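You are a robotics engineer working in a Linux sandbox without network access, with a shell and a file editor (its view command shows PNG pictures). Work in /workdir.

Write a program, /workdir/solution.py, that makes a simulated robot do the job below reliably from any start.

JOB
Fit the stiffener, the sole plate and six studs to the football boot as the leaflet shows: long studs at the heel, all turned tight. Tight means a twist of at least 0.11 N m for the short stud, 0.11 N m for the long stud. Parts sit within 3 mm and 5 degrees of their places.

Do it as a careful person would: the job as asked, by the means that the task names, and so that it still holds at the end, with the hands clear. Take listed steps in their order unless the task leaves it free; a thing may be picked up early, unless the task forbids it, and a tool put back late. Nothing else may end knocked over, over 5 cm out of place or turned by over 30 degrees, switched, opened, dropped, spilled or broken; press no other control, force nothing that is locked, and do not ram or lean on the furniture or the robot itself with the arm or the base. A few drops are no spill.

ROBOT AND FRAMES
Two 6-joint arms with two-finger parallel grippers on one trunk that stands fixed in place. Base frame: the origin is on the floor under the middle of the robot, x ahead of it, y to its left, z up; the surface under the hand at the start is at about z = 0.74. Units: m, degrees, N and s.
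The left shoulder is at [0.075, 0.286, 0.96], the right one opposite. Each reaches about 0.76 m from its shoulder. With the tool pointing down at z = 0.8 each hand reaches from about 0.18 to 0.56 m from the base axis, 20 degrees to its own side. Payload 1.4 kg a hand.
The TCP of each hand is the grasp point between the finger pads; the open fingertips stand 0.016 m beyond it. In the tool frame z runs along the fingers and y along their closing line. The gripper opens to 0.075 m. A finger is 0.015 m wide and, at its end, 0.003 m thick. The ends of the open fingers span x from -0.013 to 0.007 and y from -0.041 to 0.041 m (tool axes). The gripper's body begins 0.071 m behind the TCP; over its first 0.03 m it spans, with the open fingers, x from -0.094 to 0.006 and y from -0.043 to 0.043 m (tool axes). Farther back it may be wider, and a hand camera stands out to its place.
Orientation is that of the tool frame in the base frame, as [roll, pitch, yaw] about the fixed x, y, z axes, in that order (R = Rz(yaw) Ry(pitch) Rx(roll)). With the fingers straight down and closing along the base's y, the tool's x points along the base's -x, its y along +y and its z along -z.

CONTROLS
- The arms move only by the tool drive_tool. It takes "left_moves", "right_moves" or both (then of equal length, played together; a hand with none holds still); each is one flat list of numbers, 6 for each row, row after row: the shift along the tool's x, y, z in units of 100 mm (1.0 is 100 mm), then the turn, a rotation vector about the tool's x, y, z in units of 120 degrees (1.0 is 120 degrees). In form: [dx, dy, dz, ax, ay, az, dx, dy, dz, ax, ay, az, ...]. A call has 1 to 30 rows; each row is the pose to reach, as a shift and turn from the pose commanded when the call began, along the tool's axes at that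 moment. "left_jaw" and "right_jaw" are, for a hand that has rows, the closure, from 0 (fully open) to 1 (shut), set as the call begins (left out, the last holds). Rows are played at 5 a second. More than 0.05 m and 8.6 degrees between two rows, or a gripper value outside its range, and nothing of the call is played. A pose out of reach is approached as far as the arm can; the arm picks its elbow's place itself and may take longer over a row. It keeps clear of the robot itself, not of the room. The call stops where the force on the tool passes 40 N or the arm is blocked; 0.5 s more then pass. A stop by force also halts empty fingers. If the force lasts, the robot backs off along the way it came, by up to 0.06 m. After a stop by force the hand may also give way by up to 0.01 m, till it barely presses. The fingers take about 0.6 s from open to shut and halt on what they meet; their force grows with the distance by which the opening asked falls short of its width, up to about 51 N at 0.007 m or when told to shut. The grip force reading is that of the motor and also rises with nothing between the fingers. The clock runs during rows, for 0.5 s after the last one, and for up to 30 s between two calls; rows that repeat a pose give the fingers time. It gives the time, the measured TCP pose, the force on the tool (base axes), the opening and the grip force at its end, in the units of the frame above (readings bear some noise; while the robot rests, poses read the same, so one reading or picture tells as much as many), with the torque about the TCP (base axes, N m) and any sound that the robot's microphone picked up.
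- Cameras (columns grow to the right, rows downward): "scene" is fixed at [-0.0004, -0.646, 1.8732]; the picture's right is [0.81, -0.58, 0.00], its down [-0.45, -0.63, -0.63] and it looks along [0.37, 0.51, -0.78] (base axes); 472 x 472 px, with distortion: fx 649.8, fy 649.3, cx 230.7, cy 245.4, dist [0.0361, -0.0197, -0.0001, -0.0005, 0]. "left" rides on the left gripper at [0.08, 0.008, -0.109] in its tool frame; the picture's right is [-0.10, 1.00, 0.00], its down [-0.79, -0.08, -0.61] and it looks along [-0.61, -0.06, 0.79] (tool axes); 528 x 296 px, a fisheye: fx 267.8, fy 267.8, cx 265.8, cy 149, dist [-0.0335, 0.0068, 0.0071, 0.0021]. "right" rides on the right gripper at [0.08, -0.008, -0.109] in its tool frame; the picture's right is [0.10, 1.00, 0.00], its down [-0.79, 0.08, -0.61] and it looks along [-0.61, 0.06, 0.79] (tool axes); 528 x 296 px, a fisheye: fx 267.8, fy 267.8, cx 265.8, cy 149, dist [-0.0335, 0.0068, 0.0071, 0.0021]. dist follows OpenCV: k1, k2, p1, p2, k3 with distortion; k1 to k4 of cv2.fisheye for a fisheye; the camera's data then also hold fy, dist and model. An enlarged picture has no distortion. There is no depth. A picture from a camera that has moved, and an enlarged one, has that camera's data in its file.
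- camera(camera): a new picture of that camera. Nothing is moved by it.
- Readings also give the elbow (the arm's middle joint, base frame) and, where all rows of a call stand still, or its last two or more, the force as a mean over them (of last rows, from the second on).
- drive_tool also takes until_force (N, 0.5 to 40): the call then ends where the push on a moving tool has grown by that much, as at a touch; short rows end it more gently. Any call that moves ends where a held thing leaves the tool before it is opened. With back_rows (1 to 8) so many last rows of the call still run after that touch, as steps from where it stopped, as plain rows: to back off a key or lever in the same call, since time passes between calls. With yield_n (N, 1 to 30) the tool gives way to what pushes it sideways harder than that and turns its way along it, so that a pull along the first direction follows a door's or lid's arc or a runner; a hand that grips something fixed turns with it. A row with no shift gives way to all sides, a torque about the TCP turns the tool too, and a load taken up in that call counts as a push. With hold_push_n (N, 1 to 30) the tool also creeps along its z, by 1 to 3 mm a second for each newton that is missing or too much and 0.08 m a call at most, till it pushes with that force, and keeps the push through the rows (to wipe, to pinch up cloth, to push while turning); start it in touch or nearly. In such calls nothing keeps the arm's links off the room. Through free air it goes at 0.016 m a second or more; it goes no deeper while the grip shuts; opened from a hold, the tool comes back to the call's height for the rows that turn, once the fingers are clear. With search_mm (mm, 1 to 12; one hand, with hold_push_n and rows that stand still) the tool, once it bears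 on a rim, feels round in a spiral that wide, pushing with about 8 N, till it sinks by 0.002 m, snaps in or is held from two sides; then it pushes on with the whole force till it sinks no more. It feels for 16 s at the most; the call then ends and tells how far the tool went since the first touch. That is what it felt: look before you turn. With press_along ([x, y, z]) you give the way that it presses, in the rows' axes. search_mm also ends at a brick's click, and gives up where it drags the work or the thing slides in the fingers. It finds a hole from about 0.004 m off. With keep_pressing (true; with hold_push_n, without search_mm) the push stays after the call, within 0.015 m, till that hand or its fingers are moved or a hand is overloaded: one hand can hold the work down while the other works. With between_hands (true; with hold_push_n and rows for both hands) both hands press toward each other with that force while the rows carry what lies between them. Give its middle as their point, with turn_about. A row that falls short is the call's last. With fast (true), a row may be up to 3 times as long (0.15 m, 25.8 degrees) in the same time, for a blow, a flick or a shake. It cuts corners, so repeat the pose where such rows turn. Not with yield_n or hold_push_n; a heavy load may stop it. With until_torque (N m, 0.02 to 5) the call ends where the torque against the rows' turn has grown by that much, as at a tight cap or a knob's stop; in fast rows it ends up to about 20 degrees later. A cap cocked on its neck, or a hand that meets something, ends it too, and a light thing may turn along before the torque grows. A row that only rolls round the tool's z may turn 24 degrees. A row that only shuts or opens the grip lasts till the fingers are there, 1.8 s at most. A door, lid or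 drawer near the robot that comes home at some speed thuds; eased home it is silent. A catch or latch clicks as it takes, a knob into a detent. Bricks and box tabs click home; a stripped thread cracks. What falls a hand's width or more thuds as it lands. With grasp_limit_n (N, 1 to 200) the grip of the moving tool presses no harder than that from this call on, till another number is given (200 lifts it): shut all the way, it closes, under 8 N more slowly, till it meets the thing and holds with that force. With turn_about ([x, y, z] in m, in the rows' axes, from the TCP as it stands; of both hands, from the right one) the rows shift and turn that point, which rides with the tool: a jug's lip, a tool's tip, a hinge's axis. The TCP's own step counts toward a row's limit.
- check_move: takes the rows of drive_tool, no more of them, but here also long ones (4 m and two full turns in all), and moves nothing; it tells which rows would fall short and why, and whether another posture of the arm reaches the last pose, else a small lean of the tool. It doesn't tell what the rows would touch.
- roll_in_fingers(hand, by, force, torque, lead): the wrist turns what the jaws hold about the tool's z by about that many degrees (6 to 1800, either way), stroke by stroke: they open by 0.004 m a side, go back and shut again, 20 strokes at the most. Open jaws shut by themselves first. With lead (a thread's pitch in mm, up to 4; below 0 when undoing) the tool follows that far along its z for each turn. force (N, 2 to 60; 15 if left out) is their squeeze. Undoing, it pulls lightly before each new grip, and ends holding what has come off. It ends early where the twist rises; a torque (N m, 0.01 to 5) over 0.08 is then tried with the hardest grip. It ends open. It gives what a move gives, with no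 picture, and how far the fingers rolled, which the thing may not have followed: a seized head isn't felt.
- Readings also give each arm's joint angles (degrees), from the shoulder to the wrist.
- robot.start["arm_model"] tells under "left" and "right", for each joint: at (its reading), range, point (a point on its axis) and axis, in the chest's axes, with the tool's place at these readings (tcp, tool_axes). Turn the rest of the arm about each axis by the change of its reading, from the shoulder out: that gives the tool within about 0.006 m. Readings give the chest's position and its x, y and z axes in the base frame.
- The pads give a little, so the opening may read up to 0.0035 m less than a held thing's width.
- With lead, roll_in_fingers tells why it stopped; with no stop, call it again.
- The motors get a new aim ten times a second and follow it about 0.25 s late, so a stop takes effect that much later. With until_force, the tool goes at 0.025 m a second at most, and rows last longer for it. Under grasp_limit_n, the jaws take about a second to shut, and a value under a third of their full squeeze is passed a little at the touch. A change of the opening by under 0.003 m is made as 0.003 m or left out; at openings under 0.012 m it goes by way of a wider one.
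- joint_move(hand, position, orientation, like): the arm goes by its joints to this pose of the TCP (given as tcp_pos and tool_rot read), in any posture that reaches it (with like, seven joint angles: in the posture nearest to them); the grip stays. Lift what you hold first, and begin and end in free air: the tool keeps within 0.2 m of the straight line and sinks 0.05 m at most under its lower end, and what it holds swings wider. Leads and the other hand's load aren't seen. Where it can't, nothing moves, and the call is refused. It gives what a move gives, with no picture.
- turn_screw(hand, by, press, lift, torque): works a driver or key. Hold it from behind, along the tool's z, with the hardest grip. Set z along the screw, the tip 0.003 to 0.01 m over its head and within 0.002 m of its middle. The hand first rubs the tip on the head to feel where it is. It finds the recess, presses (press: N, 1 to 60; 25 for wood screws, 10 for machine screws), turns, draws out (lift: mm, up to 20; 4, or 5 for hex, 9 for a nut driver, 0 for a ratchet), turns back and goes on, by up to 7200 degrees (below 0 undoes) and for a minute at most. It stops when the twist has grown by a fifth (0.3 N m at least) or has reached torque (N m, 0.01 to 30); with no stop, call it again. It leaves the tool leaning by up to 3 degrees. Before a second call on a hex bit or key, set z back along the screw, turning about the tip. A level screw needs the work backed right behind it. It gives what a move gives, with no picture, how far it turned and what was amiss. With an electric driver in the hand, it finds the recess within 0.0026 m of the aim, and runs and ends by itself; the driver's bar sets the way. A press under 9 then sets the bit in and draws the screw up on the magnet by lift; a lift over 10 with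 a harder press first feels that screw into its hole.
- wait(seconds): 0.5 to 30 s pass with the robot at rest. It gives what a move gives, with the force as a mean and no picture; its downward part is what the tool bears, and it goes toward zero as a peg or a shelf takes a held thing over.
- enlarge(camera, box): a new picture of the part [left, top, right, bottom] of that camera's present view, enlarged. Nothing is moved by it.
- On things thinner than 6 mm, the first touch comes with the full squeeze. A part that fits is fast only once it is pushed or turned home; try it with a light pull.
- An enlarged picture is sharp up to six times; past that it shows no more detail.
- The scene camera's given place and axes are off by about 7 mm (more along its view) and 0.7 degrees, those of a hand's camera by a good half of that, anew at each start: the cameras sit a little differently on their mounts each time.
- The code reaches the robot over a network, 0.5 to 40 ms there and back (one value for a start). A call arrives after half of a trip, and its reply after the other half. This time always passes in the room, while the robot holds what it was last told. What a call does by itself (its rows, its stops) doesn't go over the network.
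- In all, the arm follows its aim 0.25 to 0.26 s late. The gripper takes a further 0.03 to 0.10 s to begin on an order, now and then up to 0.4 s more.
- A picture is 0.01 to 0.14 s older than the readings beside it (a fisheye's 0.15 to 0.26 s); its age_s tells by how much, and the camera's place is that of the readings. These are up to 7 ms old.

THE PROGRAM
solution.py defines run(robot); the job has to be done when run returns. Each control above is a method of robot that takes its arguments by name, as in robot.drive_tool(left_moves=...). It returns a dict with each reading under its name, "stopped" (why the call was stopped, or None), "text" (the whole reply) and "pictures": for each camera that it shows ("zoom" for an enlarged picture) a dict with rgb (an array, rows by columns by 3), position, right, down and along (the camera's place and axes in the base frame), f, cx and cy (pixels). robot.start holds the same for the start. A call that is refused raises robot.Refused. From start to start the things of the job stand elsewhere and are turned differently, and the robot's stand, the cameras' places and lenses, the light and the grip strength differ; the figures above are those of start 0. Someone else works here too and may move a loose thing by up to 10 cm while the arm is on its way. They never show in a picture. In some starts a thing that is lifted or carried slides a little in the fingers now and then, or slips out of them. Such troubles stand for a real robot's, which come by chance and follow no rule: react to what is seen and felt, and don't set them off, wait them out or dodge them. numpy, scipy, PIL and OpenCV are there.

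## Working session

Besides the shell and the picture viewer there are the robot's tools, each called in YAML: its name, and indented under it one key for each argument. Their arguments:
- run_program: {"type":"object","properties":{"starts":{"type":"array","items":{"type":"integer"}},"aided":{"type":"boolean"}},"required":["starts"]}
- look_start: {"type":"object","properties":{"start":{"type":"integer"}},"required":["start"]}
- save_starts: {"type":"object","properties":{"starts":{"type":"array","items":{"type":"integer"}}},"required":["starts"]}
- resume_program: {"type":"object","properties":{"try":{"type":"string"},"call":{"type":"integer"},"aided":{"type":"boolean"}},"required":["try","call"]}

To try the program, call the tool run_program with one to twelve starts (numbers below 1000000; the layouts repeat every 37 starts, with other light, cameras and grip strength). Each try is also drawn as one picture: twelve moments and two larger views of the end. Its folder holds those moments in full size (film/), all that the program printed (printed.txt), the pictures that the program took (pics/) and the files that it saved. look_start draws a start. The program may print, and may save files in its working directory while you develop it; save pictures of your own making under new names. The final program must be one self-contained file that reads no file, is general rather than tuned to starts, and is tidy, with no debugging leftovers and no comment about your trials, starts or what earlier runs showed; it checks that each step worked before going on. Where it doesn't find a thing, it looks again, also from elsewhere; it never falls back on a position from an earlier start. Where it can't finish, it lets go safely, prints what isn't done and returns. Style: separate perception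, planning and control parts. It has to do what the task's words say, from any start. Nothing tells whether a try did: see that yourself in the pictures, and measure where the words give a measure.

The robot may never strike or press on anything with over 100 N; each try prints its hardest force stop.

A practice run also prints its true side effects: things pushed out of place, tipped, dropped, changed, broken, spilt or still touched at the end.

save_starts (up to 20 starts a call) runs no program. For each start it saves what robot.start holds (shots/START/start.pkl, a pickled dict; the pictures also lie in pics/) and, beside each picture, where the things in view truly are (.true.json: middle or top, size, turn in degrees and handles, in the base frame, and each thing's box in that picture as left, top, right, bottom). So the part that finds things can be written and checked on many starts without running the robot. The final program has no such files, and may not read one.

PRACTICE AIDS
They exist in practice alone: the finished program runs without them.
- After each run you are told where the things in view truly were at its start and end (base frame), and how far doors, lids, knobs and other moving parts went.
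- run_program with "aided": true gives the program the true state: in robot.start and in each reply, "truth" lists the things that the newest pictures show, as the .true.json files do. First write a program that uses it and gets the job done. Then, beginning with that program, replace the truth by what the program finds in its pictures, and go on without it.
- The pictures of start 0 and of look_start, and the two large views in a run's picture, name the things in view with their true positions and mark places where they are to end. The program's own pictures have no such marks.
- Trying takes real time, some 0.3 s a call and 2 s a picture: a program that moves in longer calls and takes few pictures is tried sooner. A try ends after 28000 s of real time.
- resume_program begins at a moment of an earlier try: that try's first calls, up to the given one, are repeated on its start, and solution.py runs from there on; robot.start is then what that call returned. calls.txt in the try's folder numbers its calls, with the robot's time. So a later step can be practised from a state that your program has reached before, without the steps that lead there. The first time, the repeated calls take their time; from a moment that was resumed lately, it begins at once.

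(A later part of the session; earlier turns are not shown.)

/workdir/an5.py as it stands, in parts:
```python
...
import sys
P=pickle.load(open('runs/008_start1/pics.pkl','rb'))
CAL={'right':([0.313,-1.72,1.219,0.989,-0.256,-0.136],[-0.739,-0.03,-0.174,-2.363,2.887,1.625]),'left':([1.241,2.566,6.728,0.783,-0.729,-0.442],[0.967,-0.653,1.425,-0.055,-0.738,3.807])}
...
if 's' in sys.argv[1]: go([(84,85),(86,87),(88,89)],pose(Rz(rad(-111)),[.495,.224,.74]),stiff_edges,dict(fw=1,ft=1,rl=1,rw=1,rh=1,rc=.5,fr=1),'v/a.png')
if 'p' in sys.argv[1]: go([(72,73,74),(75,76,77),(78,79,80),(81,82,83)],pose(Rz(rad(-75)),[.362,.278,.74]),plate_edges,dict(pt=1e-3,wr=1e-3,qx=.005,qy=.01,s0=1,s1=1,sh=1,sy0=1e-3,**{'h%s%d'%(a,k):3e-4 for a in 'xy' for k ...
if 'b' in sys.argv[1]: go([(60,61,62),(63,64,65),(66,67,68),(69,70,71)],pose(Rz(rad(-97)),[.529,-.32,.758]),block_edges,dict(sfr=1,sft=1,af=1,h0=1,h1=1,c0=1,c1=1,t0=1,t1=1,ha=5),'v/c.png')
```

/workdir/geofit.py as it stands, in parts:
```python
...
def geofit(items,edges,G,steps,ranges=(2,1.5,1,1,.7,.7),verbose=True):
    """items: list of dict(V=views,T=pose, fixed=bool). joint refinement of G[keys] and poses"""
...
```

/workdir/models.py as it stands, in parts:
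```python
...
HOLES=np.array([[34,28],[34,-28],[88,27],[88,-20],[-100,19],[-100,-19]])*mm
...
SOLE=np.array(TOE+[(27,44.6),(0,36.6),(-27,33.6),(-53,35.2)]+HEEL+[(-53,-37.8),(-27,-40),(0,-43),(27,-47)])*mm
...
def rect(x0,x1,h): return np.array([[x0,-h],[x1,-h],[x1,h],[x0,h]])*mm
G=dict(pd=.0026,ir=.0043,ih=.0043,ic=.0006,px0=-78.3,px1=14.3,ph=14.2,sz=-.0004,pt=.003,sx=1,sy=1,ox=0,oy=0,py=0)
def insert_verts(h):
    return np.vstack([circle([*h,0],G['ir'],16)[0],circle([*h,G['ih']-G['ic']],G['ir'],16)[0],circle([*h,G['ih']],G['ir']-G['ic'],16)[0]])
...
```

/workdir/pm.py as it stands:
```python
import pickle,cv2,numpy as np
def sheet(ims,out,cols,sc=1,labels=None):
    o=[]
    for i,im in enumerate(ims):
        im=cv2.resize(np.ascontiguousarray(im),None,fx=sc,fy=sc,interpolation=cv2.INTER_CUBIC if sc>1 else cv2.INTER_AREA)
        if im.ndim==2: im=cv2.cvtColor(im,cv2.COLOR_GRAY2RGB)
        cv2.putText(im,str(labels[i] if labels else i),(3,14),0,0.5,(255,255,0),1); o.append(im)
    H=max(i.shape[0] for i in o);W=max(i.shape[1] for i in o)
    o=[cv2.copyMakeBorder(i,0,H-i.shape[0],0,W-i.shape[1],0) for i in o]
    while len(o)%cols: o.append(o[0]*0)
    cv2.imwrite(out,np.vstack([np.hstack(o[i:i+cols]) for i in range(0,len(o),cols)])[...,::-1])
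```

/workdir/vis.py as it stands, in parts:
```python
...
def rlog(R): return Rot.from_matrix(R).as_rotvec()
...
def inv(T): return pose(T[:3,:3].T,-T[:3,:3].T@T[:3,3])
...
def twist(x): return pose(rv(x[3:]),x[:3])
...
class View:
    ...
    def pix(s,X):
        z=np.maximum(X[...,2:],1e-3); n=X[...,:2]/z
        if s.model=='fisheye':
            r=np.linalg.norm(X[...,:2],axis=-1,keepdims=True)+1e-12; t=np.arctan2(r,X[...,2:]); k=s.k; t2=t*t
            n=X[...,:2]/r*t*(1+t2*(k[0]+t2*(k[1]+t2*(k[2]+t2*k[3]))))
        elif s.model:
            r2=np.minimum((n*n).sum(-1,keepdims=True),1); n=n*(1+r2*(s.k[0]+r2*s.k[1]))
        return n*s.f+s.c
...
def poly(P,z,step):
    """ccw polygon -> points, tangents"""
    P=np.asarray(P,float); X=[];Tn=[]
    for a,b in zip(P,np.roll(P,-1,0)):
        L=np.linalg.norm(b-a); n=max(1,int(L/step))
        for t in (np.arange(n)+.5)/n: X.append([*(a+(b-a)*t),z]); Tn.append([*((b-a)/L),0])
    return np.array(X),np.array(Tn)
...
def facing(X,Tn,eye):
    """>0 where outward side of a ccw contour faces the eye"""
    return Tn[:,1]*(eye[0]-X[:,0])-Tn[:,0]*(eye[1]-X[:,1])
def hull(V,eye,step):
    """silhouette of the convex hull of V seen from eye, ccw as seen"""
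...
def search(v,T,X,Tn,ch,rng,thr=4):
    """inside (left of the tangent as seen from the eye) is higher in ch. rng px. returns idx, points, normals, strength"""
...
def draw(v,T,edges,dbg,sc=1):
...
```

run_program:
  starts: [1]

```text
start 1: the program ran to its end; ended at 137 s after 95 calls; force stops 0; side effects: none; picture: runs/012_start1/film.png
truly, at the start (base frame, m): stiffener middle [0.495, 0.224, 0.746], turned -111.0 degrees; sole plate middle [0.362, 0.278, 0.746], turned -75.0 degrees; short stud middle [0.51, -0.268, 0.763], turned -97.0 degrees; short stud middle [0.499, -0.367, 0.763], turned -97.0 degrees; short stud middle [0.56, -0.274, 0.763], turned -97.0 degrees; short stud middle [0.554, -0.323, 0.763], turned -97.0 degrees; long stud middle [0.505, -0.317, 0.765], turned -97.0 degrees; long stud middle [0.548, -0.373, 0.765], turned -97.0 degrees
truly, at the end (base frame, m): stiffener middle [0.495, 0.224, 0.746], turned -111.0 degrees; sole plate middle [0.362, 0.278, 0.746], turned -75.0 degrees; short stud middle [0.51, -0.268, 0.763], turned -97.0 degrees; short stud middle [0.499, -0.367, 0.763], turned -97.0 degrees; short stud middle [0.56, -0.274, 0.763], turned -97.0 degrees; short stud middle [0.554, -0.323, 0.763], turned -97.0 degrees; long stud middle [0.505, -0.317, 0.765], turned -97.0 degrees; long stud middle [0.548, -0.373, 0.765], turned -97.0 degrees; leaflet middle [0.81, -0.075, 0.873], turned -101.0 degrees; stud block middle [0.529, -0.32, 0.749], turned -97.0 degrees
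  0.41 -0.7  -0.08  0.44 -0.65] [1.1  2.73 0.1 ] [0.5 0.4 0. ]
5 -2 [ 0.09  0.41 -0.7  -0.08  0.44 -0.75] [1.3  2.27 0.11] [3.4 1.3 1.4]
5 -3 [ 0.09  0.41 -0.7  -0.08  0.44 -0.75] [1.51 2.41 0.12] [2.1 2.1 1.5]
5 -2 [ 0.09  0.41 -0.7  -0.08  0.44 -0.05] [1.1  2.97 0.11] [1.  0.9 0.3]
5 -1 [ 0.19  0.41 -0.7  -0.08  0.44  0.55] [0.6  3.73 0.  ] [-3.2 -2.3 -1.1]
5 0 [ 0.19  0.41 -0.7  -0.08  0.44  0.55] [ 0.6  3.8 -0. ] [-3.7 -1.1  0. ]
5 1 [ 0.19  0.41 -0.7  -0.08  0.44  0.55] [ 0.61  3.67 -0.1 ] [-3.  -0.9 -0.9]
5 2 [ 0.19  0.41 -0.6  -0.08  0.44  0.45] [ 0.32  3.95 -0.29] [-7.3 -3.4 -2.5]
5 0 [ 0.19  0.41 -0.6  -0.08  0.44 -0.75] [ 1.   3.  -0.3] [-3.  -0.8 -2. ]
1 4 [ 0.09  1.31 -0.6  -0.18  0.44 -0.45] [ 1.09  2.68 -8.08] [1.3 0.8 1.2]
1 2 [ 0.19 -0.29 -0.6  -0.18  0.44 -0.55] [1.57 3.48 5.7 ] [-0.7 -0.1 -1.1]
1 1 [ 0.29 -0.99  0.1  -0.18  0.44 -0.45] [-0.77  3.41  9.05] [-2.9 -2.5 -2.7]
1 0 [ 0.19 -1.69  0.5  -0.38  0.44 -0.45] [-0.5  2.2 12.8] [8.4 4.  2.6]
1 -1 [ 0.29 -2.29  0.5  -0.38  0.44 -0.45] [-1.02  3.44 18.45] [-0.5 -0.3 -2.2]
1 -2 [ 0.09 -0.89 -0.6  -0.08  0.44 -0.45] [ 0.97  2.24 11.31] [10.   4.9  3.1]
1 -3 [ 0.19 -1.69 -0.5  -0.08  0.44 -0.45] [ 0.37  3.19 17.56] [-1.7 -1.1 -2.3]
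1 -2 [ 0.09 -0.89 -0.5  -0.08  0.44 -0.45] [ 0.77  2.24 10.91] [7.6 4.1 2.2]
1 -1 [ 0.19 -0.09 -1.3   0.32  0.34 -0.35] [1.28 3.04 6.95] [8.1 3.6 3.2]
1 0 [ 0.09  0.71 -1.2   0.22  0.44 -0.45] [ 1.3  2.9 -0.1] [-1.2 -1.5  0.3]
1 1 [ 0.19  1.21 -0.7   0.22  0.44 -0.45] [-0.27  2.91 -7.25] [-7.9 -3.1 -2.8]
1 2 [ 0.09  1.91 -0.9   0.22  0.44 -0.45] [  0.37   2.08 -12.9 ] [-4.4 -1.6 -0.2]
1 0 [ 0.19  0.01 -0.6   0.22  0.44 -0.35] [-0.3  2.7  3. ] [-1.4 -1.6 -1.7]
t: 137.4
left_tcp_pos: [0.2499, 0.4511, 0.9979]
left_tool_rot: [179.6, -1.1, -159.4]
left_force: [4.2, 1.5, 2.4]
left_mean force: [4.12, 2.25, 2.32]
left_moment: [0.01, 0.1, 0.08]
left_finger_gap: 0.075
left_grip_force: 0.0
left_joint angles: [-35.4, 3.7, 0.0, 96.9, 80.4, 90.6, -14.8]
left_elbow: [0.09, 0.3219, 1.223]
right_tcp_pos: [0.5303, -0.0527, 0.947]
right_tool_rot: [-179.8, 24.6, -140.6]
right_force: [-1.4, -1.6, -1.7]
right_mean force: [-2.55, -1.11, -1.13]
right_moment: [0.01, 0.01, -0.02]
right_finger_gap: 0.075
right_grip_force: 0.0
right_joint angles: [27.1, 52.0, 0.0, 37.6, 66.3, 85.1, -11.2]
right_elbow: [0.2629, -0.1957, 1.122]
right joints allow a turn about the tool's z of: [130.0, -110.0]
chest position: [0.0001, -0.0, 0.9598]
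chest axes: [[1.0, 0.0, 0.0], [0.0, 1.0, 0.0], [0.0, 0.0, 1.0]]
```

```bash
cd /workdir && head -75 runs/012_start1/printed.txt
```

```text
pose [27.66 32.21 86.57 19.25  1.56 -1.74]
hold [-0.14  0.91 -1.23 -0.55  0.46  0.66] [5.6 4.  0.7] [-5.  -2.3 -0.3]
hold [-0.14  0.91 -1.23 -0.55  0.46  0.66] [5.6 4.  0.7] [-5.7 -1.7 -0.1]
hold [-0.14  0.91 -1.23 -0.55  0.46  0.66] [5.6 4.  0.7] [-5.  -2.8 -0.5]
hold [-0.14  0.91 -1.23 -0.55  0.46  0.66] [5.6 4.  0.7] [-5.4 -2.8 -0.6]
hold [-0.14  0.91 -1.23 -0.55  0.46  0.66] [5.6 4.  0.7] [-4.9 -3.2  0.6]
wait [-0.14  0.91 -1.23 -0.55  0.46  0.66] [5.6 4.  0.7] [-5.3 -2.3  0.2]
wait [-0.14  0.91 -1.23 -0.55  0.46  0.66] [5.6 4.  0.7] [-5.3 -3.8 -0.6]
3 4 [-0.04  0.91 -1.23  1.15  0.46  0.36] [ 0.17  1.32 -3.02] [-5.  -1.5 -0.7]
3 2 [-0.04  0.91 -1.03 -0.85  0.46  0.36] [6.2  4.19 0.46] [-5.7 -2.6 -0.6]
3 1 [-0.04  0.91 -1.03 -0.65  0.36  0.26] [5.37 4.41 0.3 ] [-5.1 -1.8  0.1]
3 0 [-0.04  0.91 -0.73 -1.25  0.36  0.26] [ 5.8  4.5 -1. ] [-4.9 -2.7  0.3]
3 -1 [-0.04  0.91 -0.73 -0.75  0.36  0.26] [ 4.3   3.48 -1.73] [-3.2 -2.2  1. ]
3 -2 [-0.04  0.91 -0.73 -1.15  0.36  0.26] [ 5.36  3.93 -0.91] [-4.2 -1.9  0.2]
3 -3 [-0.04  0.91 -0.73 -0.65  0.36  0.26] [ 3.99  3.07 -2.02] [-2.4 -1.3  0.1]
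3 -2 [-0.04  0.91 -0.73  0.25  0.36  0.26] [ 0.86  1.73 -4.31] [-4.8 -2.2 -1.4]
3 -1 [-0.04  0.91 -0.73  1.25  0.36  0.26] [-2.1   0.18 -6.43] [-2.4 -1.1  0. ]
3 0 [-0.04  0.91 -0.73  1.15  0.36  0.26] [-2.2  0.3 -6.3] [-4.3 -2.1  0.1]
3 1 [-0.04  0.91 -0.63  0.75  0.36  0.26] [-1.03  1.21 -5.3 ] [-6.3 -3.3 -0.2]
3 2 [-0.04  0.91 -0.73  0.85  0.46  0.36] [-1.    0.29 -5.44] [-4.7 -2.6 -0.8]
3 0 [-0.14  0.91 -0.73 -0.85  0.36  0.26] [ 4.8  3.2 -1.8] [-2.6 -1.4 -0.2]
5 4 [-0.14  0.91 -0.73 -0.65  0.36  0.56] [ 4.22  2.85 -2.05] [-5.2 -2.3 -1.2]
5 2 [-0.04  0.91 -0.73 -0.55  0.36 -0.54] [ 4.2   2.57 -2.09] [-2.4 -0.7  1.1]
5 1 [-0.04  0.91 -0.63 -0.65  0.36 -0.54] [ 4.    2.83 -2.2 ] [-5.6 -2.8 -1.1]
5 0 [-0.04  0.91 -0.73 -0.65  0.36 -0.64] [ 4.1  2.8 -2.3] [-5.3 -2.4 -1.2]
5 -1 [-0.04  0.91 -0.73 -0.65  0.36 -0.64] [ 4.11  2.77 -2.3 ] [-5.8 -2.9 -0.5]
5 -2 [-0.04  0.91 -0.73 -0.55  0.36 -0.74] [ 4.23  2.14 -2.29] [-4.5 -1.7 -0.5]
5 -3 [-0.04  0.91 -0.73 -0.55  0.36 -0.34] [ 3.75  2.42 -2.27] [-3.4 -1.4  0.3]
5 -2 [-0.04  0.91 -0.73 -0.55  0.36  0.36] [ 3.13  3.44 -2.29] [-4.3 -2.2 -0.4]
5 -1 [-0.04  0.91 -0.63 -0.55  0.36  0.66] [ 3.01  3.57 -2.3 ] [-5.4 -2.6 -0.5]
5 0 [-0.04  0.91 -0.63 -0.55  0.46  0.56] [ 3.5  3.2 -2.3] [-6.  -3.2 -1.4]
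5 1 [-0.04  0.91 -0.73 -0.55  0.46  0.66] [ 3.5   3.13 -2.2 ] [-4.2 -1.8  0.2]
5 2 [-0.14  0.91 -0.63 -0.55  0.46  0.56] [ 3.6   3.07 -2.39] [-5.3 -2.5 -0.6]
5 0 [-0.04  0.91 -0.73 -0.55  0.36 -0.54] [ 3.9  2.4 -2.6] [-4.9 -2.   0.1]
1 4 [-0.04  0.61 -0.63 -0.55  0.36 -0.54] [ 3.42  2.73 -0.32] [-3.1 -1.9  0.5]
1 2 [-0.04 -0.89 -0.63 -0.45  0.46 -0.54] [ 5.19  3.36 13.51] [-1.6  0.1 -2.2]
1 1 [-0.04 -1.69 -0.63 -0.45  0.36 -0.54] [ 5.84  4.05 20.45] [-0.4  1.3 -4.3]
1 0 [-0.04 -1.39 -0.73 -0.45  0.36 -0.54] [ 5.4  3.5 18. ] [ 1.4  1.  -2.1]
1 -1 [-0.04 -1.79 -0.73 -0.35  0.46 -0.54] [ 5.47  3.1  21.26] [ 0.5  0.3 -2.6]
1 -2 [-0.04 -1.29 -0.73 -0.35  0.36 -0.54] [ 4.86  3.56 17.72] [ 1.2  1.3 -2.5]
1 -3 [ 0.06 -1.79 -0.73 -0.35  0.36 -0.54] [ 4.56  3.76 21.9 ] [ 0.7  0.3 -3.6]
1 -2 [-0.04 -0.99 -0.73 -0.35  0.36 -0.54] [ 4.56  2.86 14.82] [ 0.8  0.4 -1.4]
1 -1 [-0.04 -0.29 -0.73 -0.35  0.36 -0.54] [3.97 3.   7.86] [ 0.1  0.  -0.9]
1 0 [-0.04  0.51 -0.73 -0.35  0.46 -0.54] [3.7 2.3 0.9] [-2.8 -0.3  0.8]
1 1 [-0.04  1.31 -0.73 -0.45  0.36 -0.54] [ 3.04  2.25 -5.85] [-2.7 -0.6  1.1]
1 2 [-0.04  1.11 -0.63 -0.35  0.36 -0.54] [ 2.59  2.06 -4.79] [-5.4 -1.6  0. ]
1 0 [ 0.06 -0.39 -0.73 -0.25  0.36 -0.54] [3.7 3.2 9.1] [ 0.2  1.  -1. ]
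pose [ 27.29  52.01  37.    66.52   5.34 -11.55]
hold [ 0.09  1.71 -1.4   1.52  0.74 -0.55] [-3.   1.2 -9.6] [-4.6 -2.2 -0.5]
hold [ 0.09  1.71 -1.4   1.52  0.74 -0.55] [-3.   1.2 -9.6] [-4.4 -2.6 -1.4]
hold [ 0.09  1.71 -1.4   1.52  0.74 -0.55] [-3.   1.2 -9.6] [-4.9 -3.1 -0.4]
hold [ 0.09  1.71 -1.4   1.52  0.74 -0.55] [-3.   1.2 -9.6] [-5.  -3.4 -1.4]
hold [ 0.09  1.71 -1.4   1.52  0.74 -0.55] [-3.   1.2 -9.6] [-3.7 -2.5 -0.6]
wait [ 0.09  1.71 -1.4   1.52  0.74 -0.55] [-3.   1.2 -9.6] [-4.4 -2.7 -1.6]
wait [ 0.09  1.71 -1.4   1.52  0.74 -0.55] [-3.   1.2 -9.6] [-4.8 -4.1 -1.2]
3 4 [ 0.09  1.71 -1.4   1.62  0.64 -0.45] [-3.3   0.56 -8.83] [ 0.3 -1.1  1. ]
3 2 [ 0.19  1.21 -0.8  -0.58  0.64 -0.45] [ 2.43  4.9  -5.46] [-10.1  -5.3  -3.5]
3 1 [ 0.19  0.41  0.7  -0.88  0.64 -0.45] [ 0.22  3.4  -6.32] [3.8 1.5 2.4]
3 0 [ 0.19  0.41  0.6  -0.68  0.64 -0.45] [-0.3  3.2 -6.2] [4.1 1.6 2.7]
3 -1 [ 0.19  0.41  0.7  -1.58  0.64 -0.35] [ 2.46  5.49 -5.31] [-3.4 -1.5 -0.8]
3 -2 [ 0.19  0.41  0.6  -1.28  0.44 -0.35] [ 1.51  4.47 -5.35] [-2.1 -1.9  0.4]
3 -3 [ 0.19  0.41  0.6  -0.88  0.44 -0.35] [ 0.23  3.24 -5.92] [1.8 0.5 2.6]
3 -2 [ 0.09  0.41 -0.1   0.22  0.44 -0.35] [-1.69  1.47 -3.35] [4.5 1.4 2. ]
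3 -1 [ 0.19  0.41 -0.9   0.62  0.44 -0.35] [-0.94  2.49  0.69] [-7.3 -3.7 -3.7]
3 0 [ 0.09  0.41 -1.    1.22  0.44 -0.35] [-2.9  1.   0.2] [-2.1 -0.5 -0.5]
3 1 [ 0.19  0.41 -0.9   0.92  0.44 -0.35] [-2.18  2.    0.18] [-4.  -1.5 -1.3]
3 2 [ 0.09  0.41 -1.1   1.42  0.44 -0.35] [-3.37  0.4   0.84] [1.1 0.1 0.3]
3 0 [ 0.09  0.41 -0.1  -0.58  0.44 -0.35] [ 1.4  3.  -2.7] [1.6 0.3 1.3]
5 4 [ 0.09  0.41 -0.2  -0.28  0.44  0.85] [ 0.57  3.22 -1.87] [4.1 2.7 2.4]
5 2 [ 0.19  0.41 -0.6  -0.18  0.44 -0.55] [1.02 3.45 0.11] [-6.8 -4.4 -3.5]
5 1 [ 0.09  0.41 -0.7  -0.08  0.44 -0.65] [1.41 2.47 0.2 ] [3.  2.  1.3]
5 0 [ 0.09  0.41 -0.7  -0.08  0.44 -0.65] [1.3 2.7 0.2] [0.8 1.2 0. ]
5 -1 [ 0.09  0.41 -0.7  -0.08  0.44 -0.65] [1.1  2.73 0.1 ] [0.5 0.4 0. ]
5 -2 [ 0.09  0.41 -0.7  -0.08  0.44 -0.75] [1.3  2.27 0.11] [3.4 1.3 1.4]
5 -3 [ 0.09  0.41 -0.7  -0.08  0.44 -0.75] [1.51 2.41 0.12] [2.1 2.1 1.5]
```

```bash
cd /workdir && mkdir -p src && cat > src/a_geometry.py <<'EOF'
"""Fits the stiffener, the sole plate and six studs to a football boot.

Parts: geometry, the shapes of the things, perception, planning, control, the job.
Lengths are in metres and angles in degrees unless a name says otherwise.
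"""
from collections import namedtuple

import cv2
import numpy as np
from scipy.ndimage import gaussian_filter1d
from scipy.optimize import least_squares
from scipy.spatial import ConvexHull
from scipy.spatial.transform import Rotation

# ====================================================================== geometry

MM = 1e-3
UP = np.array([0.0, 0.0, 1.0])


def rot_x(angle):
    c, s = np.cos(np.radians(angle)), np.sin(np.radians(angle))
    return np.array([[1, 0, 0], [0, c, -s], [0, s, c]])


def rot_y(angle):
    c, s = np.cos(np.radians(angle)), np.sin(np.radians(angle))
    return np.array([[c, 0, s], [0, 1, 0], [-s, 0, c]])


def rot_z(angle):
    c, s = np.cos(np.radians(angle)), np.sin(np.radians(angle))
    return np.array([[c, -s, 0], [s, c, 0], [0, 0, 1]])


def pose(rotation=np.eye(3), position=(0, 0, 0)):
    result = np.eye(4)
    result[:3, :3], result[:3, 3] = rotation, position
    return result


def shift(x=0.0, y=0.0, z=0.0):
    return pose(position=(x, y, z))


def level(position, yaw):
    return pose(rot_z(yaw), position)


def inverse(frame):
    return pose(frame[:3, :3].T, -frame[:3, :3].T @ frame[:3, 3])


def carry(frame, points):
    return np.asarray(points) @ frame[:3, :3].T + frame[:3, 3]


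def from_twist(twist):
    """A pose from a shift and a rotation vector in radians."""
    return pose(cv2.Rodrigues(np.array(twist[3:], float))[0], twist[:3])


def to_twist(frame):
    return np.r_[frame[:3, 3], Rotation.from_matrix(frame[:3, :3]).as_rotvec()]


def yaw_of(frame):
    return np.degrees(np.arctan2(frame[1, 0], frame[0, 0]))


def tilt_of(frame):
    return np.degrees(np.arccos(np.clip(frame[2, 2], -1, 1)))


def wrap(angle, period=360.0):
    return (angle + period / 2) % period - period / 2


def norm(vector):
    return float(np.linalg.norm(vector))


def ring(radius, z, count=24, centre=(0, 0), start=0.0):
    a = np.radians(start + np.arange(count) * 360 / count)
    return np.c_[centre[0] + radius * np.cos(a), centre[1] + radius * np.sin(a), np.full(count, z)]


def rounded_box(half_x, half_y, radius, z):
    a = np.radians([0, 30, 60, 90])
    corner = np.c_[half_x - radius + radius * np.cos(a), half_y - radius + radius * np.sin(a)]
    return at_height(np.vstack([corner, corner[::-1] * [-1, 1], -corner, corner[::-1] * [1, -1]]), z)


def at_height(points, z):
    return np.c_[np.asarray(points)[:, :2], np.full(len(points), z)]


def along_contour(corners, step):
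    """Evenly spaced points and tangents on a closed polygon."""
    sides = np.roll(corners, -1, 0) - corners
    lengths = np.linalg.norm(sides, axis=1)
    ends = np.cumsum(lengths)
    count = max(6, int(ends[-1] / step))
    way = (np.arange(count) + 0.5) * ends[-1] / count
    k = np.searchsorted(ends, way)
    tangents = sides[k] / lengths[k, None]
    return corners[k] + tangents * (way - ends[k] + lengths[k])[:, None], tangents


def faces_eye(points, tangents, eye):
    """Where the outer side of a counter-clockwise level contour is turned to the eye."""
    return tangents[:, 1] * (eye[0] - points[:, 0]) - tangents[:, 0] * (eye[1] - points[:, 1]) > 0


class Solid:
    """A convex body."""

    def __init__(self, corners, planes=None):
        self.corners = np.asarray(corners, float)
        self.planes = np.unique(ConvexHull(corners).equations.round(7), axis=0) if planes is None else planes

    def moved(self, frame):
        normals = self.planes[:, :3] @ frame[:3, :3].T
        return Solid(carry(frame, self.corners), np.c_[normals, self.planes[:, 3] - normals @ frame[:3, 3]])

    def meets_rays(self, eye, points, margin, reach=1.0):
        """Which lines of sight to the points, drawn out by the factor reach, pass through the body."""
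        height = self.planes[:, :3] @ eye + self.planes[:, 3] - margin
        slope = (points - eye) @ self.planes[:, :3].T
        crossing = -height / np.where(np.abs(slope) < 1e-12, 1e-12, slope)
        enter = np.where(slope < 0, crossing, 0).max(1, initial=0)
        return enter < np.where(slope >= 0, crossing, reach).min(1, initial=reach)

    def outline(self, eye, step, others=()):
        """Points and tangents of the silhouette, but for those in line with the other bodies."""
        ahead = self.corners.mean(0) - eye
        right = np.cross(ahead, [0.1, 0.2, 1.0])
        rays = self.corners - eye
        flat = np.c_[rays @ right, rays @ np.cross(right, ahead) / norm(ahead)] / (rays @ ahead)[:, None]
        order = cv2.convexHull((flat * 1e3).astype(np.float32), clockwise=False, returnPoints=False)[:, 0]
        points, tangents = along_contour(self.corners[order], step)
        free = np.ones(len(points), bool)
        for other in others:
            free &= ~other.meets_rays(eye, points, 0.3 * MM, reach=2.0)
        return points[free], tangents[free]

EOF
cat > an8.py <<'EOF'
exec(open('src/a_geometry.py').read())
import pickle
from vis import View
np.set_printoptions(precision=2,suppress=True,linewidth=200)
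P=pickle.load(open('runs/010_start1/pics.pkl','rb'))
def feat(p,s):
    v=View(p['pic']); cam=inverse(pose(p['R'],p['p']))@v.read; g=p['gap']
    tip=np.array([6,s*(g*500+1.3),15.5])*MM
    u=v.pix(carry(inverse(cam),[tip,tip+[0,1e-3,0],tip+[1e-3*.86,0,.51e-3]])); ey=u[1]-u[0]; sc=norm(ey); ey/=sc; up=np.array([ey[1],-ey[0]])
    lum=cv2.GaussianBlur(v.rgb[...,1],(0,0),.8); th=(np.percentile(lum,3)+np.percentile(lum,80))/2
    n,lab,st,_=cv2.connectedComponentsWithStats((lum<th).astype(np.uint8)); best=None
    for k in range(1,n):
        if st[k,4]<2000: continue
        pts=np.argwhere(lab==k)[:,::-1].astype(float); h=pts@up/sc; top=np.sort(h)[-8]; y=pts@ey/sc
        c=y[h>top-1].mean(); band=(h<top-2.5)&(h>top-3.5); o=np.percentile(y[band]*s,99)*s
        d=abs(c-u[0]@ey/sc)
        if best is None or d<best[0]: best=(d,(c*ey+top*up)*sc,(o*ey+top*up)*sc)
    return v,cam,best[1],best[2]
for side,base in (('right',0),('left',12)):
    D=[(P[base+3*k+1+j],s) for k in range(3) for j,s in enumerate((-1,1))]; F=[feat(p,s) for p,s in D]
    cam=F[0][1]
    for w in (2,3):
        def res(x):
            C=cam@from_twist(np.r_[x[:3]*MM,np.radians(x[3:6])])
            return np.r_[np.concatenate([f[0].pix(carry(inverse(C),np.array([5.9,s*(p['gap']*500+x[6]),15.5])*MM))-f[w] for f,(p,s) in zip(F,D)]),x[3:6]/.4,x[:3]/4]
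        r=least_squares(res,np.zeros(7)); print(side,w,r.x,r.fun[:12])
EOF
python an8.py
```

```text
right 2 [ 0.7  -4.21  0.38  0.1  -0.19  0.39  1.69] [-0.26 -0.05 -0.37 -0.02 -0.   -0.22  0.09  0.43  0.26  0.11  0.24 -0.28]
right 3 [ 0.58 -4.61  4.25  0.1  -0.23  0.34  3.93] [-0.28 -0.1  -0.48  0.02  0.14 -0.16  0.17  0.39  0.12  0.24  0.27 -0.42]
left 2 [-35.39   1.72  63.36   1.32  23.52  -5.51  -5.4 ] [ -30.09    5.9    42.51   30.57  131.03   41.05   14.16    0.45 -109.58  -39.82  -42.85  -34.72]
left 3 [-37.33  -1.05  79.81   1.98  29.66  -2.86  -4.03] [ -40.35    2.01   47.02   27.82  157.09   38.01   20.55    2.13 -130.07  -38.61  -47.95  -28.34]
```

```bash
cd /workdir && python -c "
import pickle
from pm import *
P=pickle.load(open('runs/010_start1/pics.pkl','rb'))
idx=list(range(12,21))
a=[P[i]['pic']['rgb'] for i in idx]+[np.clip(cv2.resize(P[i]['pic']['rgb'][180:356,170:346],None,fx=3,fy=3,interpolation=cv2.INTER_CUBIC)*1.7,0,255).astype(np.uint8) for i in (1,2,7)]
sheet(a,'v/a.png',6,.6)
"
```

```text
(no output)
```

View /workdir/v/a.png

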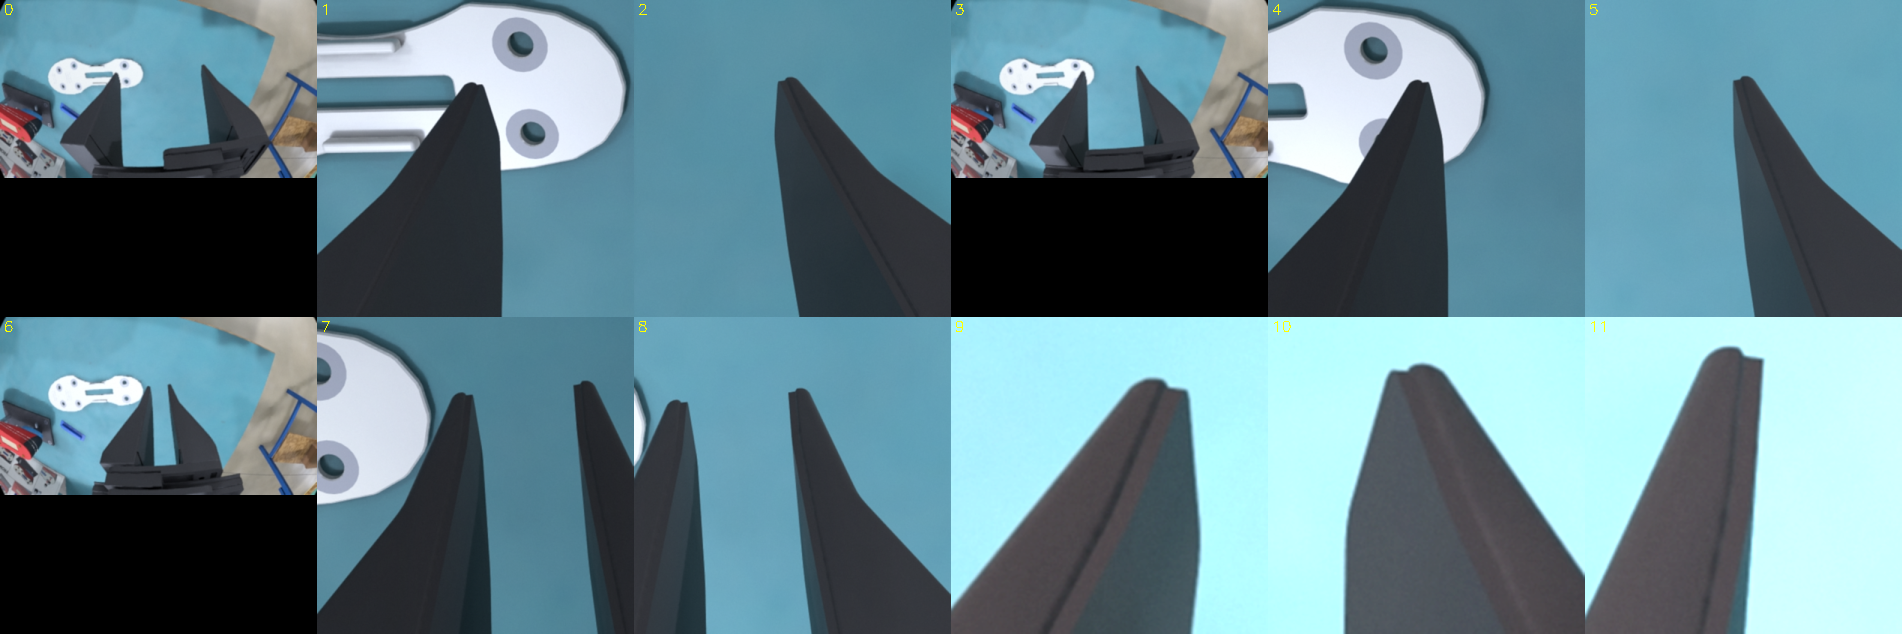

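```bash
cd /workdir && cat > an9.py <<'EOF'
from geofit import *
from pm import *
from scipy.optimize import least_squares
np.set_printoptions(precision=2,suppress=True,linewidth=200)
P=pickle.load(open('runs/010_start1/pics.pkl','rb'))
# params: pad tip z, slope start x, slope, outer y at z=13, outer y at z=-5, top
def segs(x,g):
    pz,bx,sl,o1,o2,py=x
    return [((4.5,py,pz),(bx+1.5,py,pz)),((bx-1.5,py,pz-1.5*sl),(bx-14,py,pz-14*sl)),((5.5,o2,-5),(5.5,o1,13)),((5.9,2.2,15.5),(5.9,1.3,15.5))]
def edges(x,g,s):
    X=[];Tn=[]
    for (a,b),n in zip(segs(x,g),(8,8,10,4)):
        a=np.array(a,float);b=np.array(b,float); t=(np.arange(n)+.5)/n; X.append(a+(b-a)*t[:,None]); Tn.append(np.tile((b-a)/np.linalg.norm(b-a),(n,1)))
    X=np.vstack(X)*mm+[0,g/2,0];Tn=np.vstack(Tn)
    return X*[1,s,1],Tn*[1,s,1]*s
x0=np.array([15.3,-4.5,1,3.3,5.8,0])
D=[]
for a,(side,base) in enumerate((('right',0),('left',12))):
    for k in range(3):
        for j,s in enumerate((-1,1)):
            p=P[base+3*k+1+j]; v=View(p['pic']); D.append((a,v,inv(pose(p['R'],p['p']))@v.read,p['gap'],s))
x=np.r_[x0,[.7,-4.2,.4,0,0,0],[2,3.5,0,0,0,0]]
def Tof(x,d): return inv(d[2]@twist(np.r_[x[6+6*d[0]:9+6*d[0]]*mm,np.radians(x[9+6*d[0]:12+6*d[0]])]))
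for rg in (50,40,30,20,10,6,4,4):
    M=[]
    for d in D:
        X,Tn=edges(x[:6],d[3],d[4]); i,m,n,st,_=search(d[1],Tof(x,d),X,Tn,CH['dark'],rg); M.append((i,m,n))
    def res(x):
        return np.r_[np.concatenate([((d[1].pix(app(Tof(x,d),edges(x[:6],d[3],d[4])[0][i]))-m)*n).sum(1) for d,(i,m,n) in zip(D,M)]),(x[:6]-x0)/[.3,1,.2,1,1,.001]*(20 if rg>20 else 1),x[6:]/np.tile([4]*3+[.4]*3,2)]
    r=least_squares(res,x,loss='cauchy',f_scale=max(1,rg/5)); x=r.x; print(rg,x,np.median(abs(r.fun)),len(r.fun))
sheet([draw(d[1],Tof(x,d),lambda e:[(*edges(x[:6],d[3],d[4]),0,0)],[])[80:400,100:420] for d in D],'v/a.png',6,1)
EOF
python an9.py; sed -i 's/\[.362,.278,.74\]/[.354,.282,.74]/' an5.py;  python an5.py p | cut -c1-520 | sed -n '1,4p;14,20p'
```

```text
50 [15.3  -4.49  1.01  3.51  6.72  0.    3.16 -3.67  0.39  0.24 -1.01  0.52  3.35  2.5   6.07  0.34 -1.26  0.3 ] 1.024552085558927 367
40 [15.3  -4.49  1.02  3.51  6.76  0.    3.3  -3.88  0.39  0.15 -1.06  0.53  2.97  3.1   6.12  0.51 -1.13  0.41] 0.8496612052796955 378
30 [15.3  -4.49  1.02  3.5   6.77  0.    3.3  -3.93  0.4   0.13 -1.07  0.53  2.76  2.79  6.1   0.38 -1.04  0.42] 0.8309890929095791 378
20 [15.15 -5.02  1.11  3.52  6.83  0.    3.35 -4.35  0.23 -0.05 -1.08  0.52  2.5   2.02  5.88  0.06 -0.94  0.44] 0.778688687709979 378
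10 [15.38 -5.18  1.11  3.46  6.69  0.    2.42 -4.11  1.12  0.08 -0.72  0.5   1.74  2.14  6.13  0.12 -0.65  0.47] 0.6370380881710558 378
6 [15.42 -5.17  1.11  3.44  6.64  0.    1.92 -4.27  1.53  0.03 -0.52  0.43  1.56  2.31  6.17  0.19 -0.58  0.47] 0.49334050163129584 377
4 [15.45 -5.16  1.11  3.43  6.63  0.    1.63 -4.31  1.71  0.02 -0.4   0.38  1.51  2.32  6.2   0.2  -0.56  0.47] 0.4277950537077717 351
4 [15.46 -5.15  1.11  3.43  6.63  0.    1.62 -4.3   1.72  0.03 -0.4   0.37  1.51  2.32  6.2   0.19 -0.56  0.47] 0.4243548133110494 350
(72, 73, 74) 56 477 [-2.43 -2.25 -8.63 -0.02  0.14  0.97]
(75, 76, 77) 390 411 [-0.16 -0.49  1.22 -0.6  -0.11  0.31]
(78, 79, 80) 388 494 [-0.17 -1.06 -0.55 -0.44  0.36  0.25]
(81, 82, 83) 319 446 [-2.42  0.03 -0.48 -0.59  0.2   0.67]
0.7 inl 0.662 med 0.090 {'pt': 0.00241, 'wr': 0.01103, 'qx': 1.00079, 'qy': 1.00256, 's0': -69.56549, 's1': 5.3256, 'sh': 6.93519, 'sy0': -3e-05, 'hx0': 0.03406, 'hx1': 0.03402, 'hx2': 0.08801, 'hx3': 0.08799, 'hx4': -0.09978, 'hx5': -0.09997, 'hy0': 0.02789, 'hy1': -0.02808, 'hy2': 0.02686, 'hy3': -0.0201, 'hy4': 0.01898, 'hy5': -0.01909}
(72, 73, 74) [-0.59 -2.36 -6.55 -2.13  3.89  1.  ]
(75, 76, 77) [-0.36 -0.45  1.51 -0.86 -0.18  0.31]
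(78, 79, 80) [-0.29 -1.   -0.51 -0.52  0.31  0.29]
(81, 82, 83) [-2.65 -0.04 -0.29 -0.58  0.2   0.69]
```

View /workdir/v/a.png

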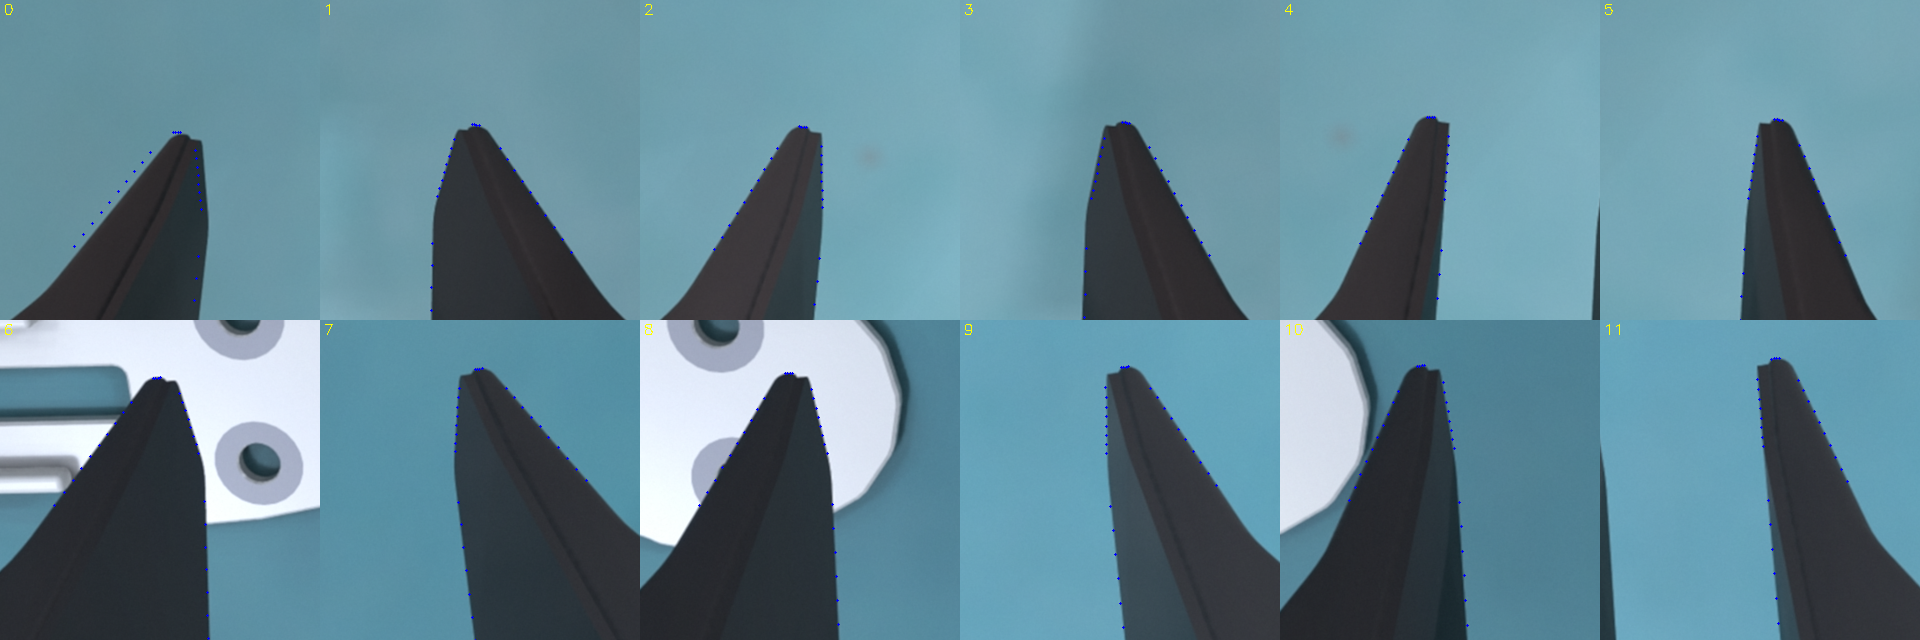

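```bash
cd /workdir && sed -i 's/\[.7,-4.2,.4,0,0,0\],\[2,3.5,0,0,0,0\]/[.7,-4.2,4,0,0,0],[1.5,2.3,7,0,0,0]/; s/1,1,.001\]/1,1,.5]/; s/x0=np.array(\[15.3,-4.5,1,3.3,5.8,0\])/x0=np.array([15.3,-4.5,1,3.6,6.8,0.2])/; s/5.9,2.2,15.5/5.9,2.0+py,15.5/; s/5.9,1.3,15.5/5.9,1.3+py,15.5/' an9.py && python an9.py; python -c "
import pickle
P=pickle.load(open('runs/010_start1/pics.pkl','rb')); print([p['gap'] for p in P[:24:3]])"
```

```text
50 [15.31 -4.5   1.01  3.85  6.93  0.14  3.4  -3.84 -0.32  0.21 -1.09  0.71  4.15  6.35  5.82  1.99 -1.6   0.46] 1.0392566781748525 378
40 [15.3  -4.51  1.01  3.65  6.86  0.16  3.22 -3.63 -0.34  0.22 -1.03  0.52  3.31  3.78  5.45  0.75 -1.25  0.41] 0.7986355980340969 378
30 [15.3  -4.52  1.01  3.62  6.84  0.15  3.28 -3.52 -0.28  0.26 -1.05  0.53  3.04  3.56  5.5   0.66 -1.15  0.41] 0.7670537556971495 378
20 [15.57 -5.29  1.1   3.55  6.84  0.13  3.39 -4.19  0.04  0.   -1.1   0.52  2.4   2.26  5.73  0.15 -0.9   0.46] 0.6193849068467256 378
10 [15.91 -5.47  1.11  3.49  6.72  0.13  3.13 -3.12  0.42  0.43 -1.    0.53  1.59  1.84  6.06 -0.   -0.57  0.49] 0.5466168893850676 378
6 [15.75 -5.37  1.1   3.46  6.66  0.09  2.22 -4.05  1.28  0.1  -0.64  0.45  1.46  2.23  6.11  0.15 -0.53  0.49] 0.40943573307657055 377
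4 [15.7  -5.34  1.1   3.44  6.64  0.07  1.86 -4.21  1.54  0.05 -0.5   0.38  1.44  2.35  6.15  0.2  -0.52  0.48] 0.33279593757206694 351
4 [15.7  -5.34  1.1   3.44  6.64  0.08  1.85 -4.21  1.55  0.05 -0.5   0.38  1.44  2.36  6.15  0.2  -0.52  0.48] 0.32598953907899947 351
[0.075, 0.0449, 0.0149, 0.0, 0.075, 0.0449, 0.0149, 0.0]
```

```bash
cd /workdir && sed -i "s/D.append((a,v,inv(pose(p\['R'\],p\['p'\]))@v.read/p0=P[base+10]; D.append((a,v,inv(pose(p0['R'],p0['p']))@View(p0['pic']).read/" an9.py && python an9.py | tail -3; python - <<'EOF'
from vis import *
import pickle
np.set_printoptions(precision=4,suppress=True,linewidth=200)
for side in ('left','right'):
    A=[]
    for s in range(37):
        r=pickle.load(open('shots/%d/start.pkl'%s,'rb'))
        T=inv(pose(Rot.from_euler('xyz',r[side+'_tool_rot'],degrees=True).as_matrix(),r[side+'_tcp_pos']))@View(r['pictures'][side]).read
        A.append(np.r_[T[:3,3]*1e3,np.degrees(rlog(T[:3,:3])),r['pictures'][side]['f']])
    print(np.mean(A,0),np.std(A,0))
print({k:v for k,v in r['pictures']['left'].items() if k!='rgb'})
EOF
```

```text
6 [15.85 -5.5   1.12  3.46  6.66  0.1   1.46 -3.16  0.71  0.39 -0.35  0.42  1.04  1.78  6.2   0.06 -0.31  0.47] 0.128480047560555 377
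4 [15.86 -5.51  1.12  3.46  6.66  0.1   1.47 -3.13  0.72  0.4  -0.35  0.42  1.02  1.75  6.21  0.05 -0.3   0.47] 0.1229749861938975 377
4 [15.86 -5.51  1.12  3.46  6.66  0.1   1.47 -3.13  0.72  0.4  -0.35  0.42  1.02  1.75  6.21  0.05 -0.3   0.47] 0.12302021915357958 377
[  80.8522    7.5112 -109.1218  -28.4389  -31.3711   91.7685  267.8   ] [0.4086 0.2087 0.4672 0.051  0.0733 0.0503 0.    ]
[  80.1304   -7.6625 -110.8264  -30.5637  -27.7187   81.0911  267.8   ] [0.1721 0.1521 0.1814 0.0553 0.0581 0.0597 0.    ]
{'position': array([0.2254, 0.3084, 1.1265]), 'right': array([0.1142, 0.9934, 0.0109]), 'down': array([ 0.7872, -0.0972,  0.609 ]), 'along': array([ 0.606 , -0.061 , -0.7931]), 'f': 267.8, 'cx': 265.8, 'cy': 149.0, 'fy': 267.8, 'dist': array([-0.0335,  0.0068,  0.0071,  0.0021]), 'model': 'fisheye', 'age_s': 0.243}
```

```bash
cd /workdir && cat > an10.py <<'EOF'
from geofit import *
from pm import *
P=pickle.load(open('runs/008_start1/pics.pkl','rb')); O=pickle.load(open('an3.pkl','rb'))
G.update(tx=46,ty=14,bx=45.6,by=13.3,cx=-32)
def ed(eye):
    E=[]
    X,Tn=poly(SOLE*[G['sx'],G['sy']]+[G['ox'],G['oy']],G['sz'],.006); k=facing(X,Tn,eye)<-.01; E.append((X[k],Tn[k],CH['red'],.3))
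    X,Tn=poly(rect(G['cx']-G['tx'],G['cx']+G['tx'],G['ty']),0,.003); k=facing(X,Tn,eye)>0.02; E.append((X[k],Tn[k],CH['green'],1))
    X,Tn=poly(rect(G['cx']-G['bx'],G['cx']+G['bx'],G['by']),-G['pd'],.003); k=facing(X,Tn,eye)<-.02; E.append((X[k],Tn[k],CH['green'],1))
    S=[hull(insert_verts(h),eye,.002) for h in HOLES]
    E.append((np.vstack([s[0] for s in S]),np.vstack([s[1] for s in S]),CH['brass'],.5))
    return E
for o in O: o['V']=[View(P[o['i']+k]['pic']) for k in range(3)]
geofit(O,ed,G,dict(ih=1e-3,pd=1e-3,ir=1e-3,ic=1e-3,tx=1,ty=1,bx=1,by=1,cx=.3,sz=1e-3,sx=.005,sy=.01,ox=1e-3,oy=1e-3),ranges=(1.5,1.5,1,1,.7,.7))
sheet([cv2.resize(P[i]['pic']['rgb'][::-1,::-1],None,fx=1.3,fy=1.3,interpolation=cv2.INTER_CUBIC) for i in (44,110,16)],'v/a.png',3,1)
EOF
python an10.py | tail -1
```

```text
0.7 inl 0.763 med 0.113 {'ih': 0.00436, 'pd': 0.002, 'ir': 0.00435, 'ic': 0.00082, 'tx': 46.0994, 'ty': 14.1513, 'bx': 45.21129, 'by': 12.93391, 'cx': -31.95086, 'sz': -3e-05, 'sx': 0.99538, 'sy': 0.97621, 'ox': -0.00022, 'oy': 4e-05}
```

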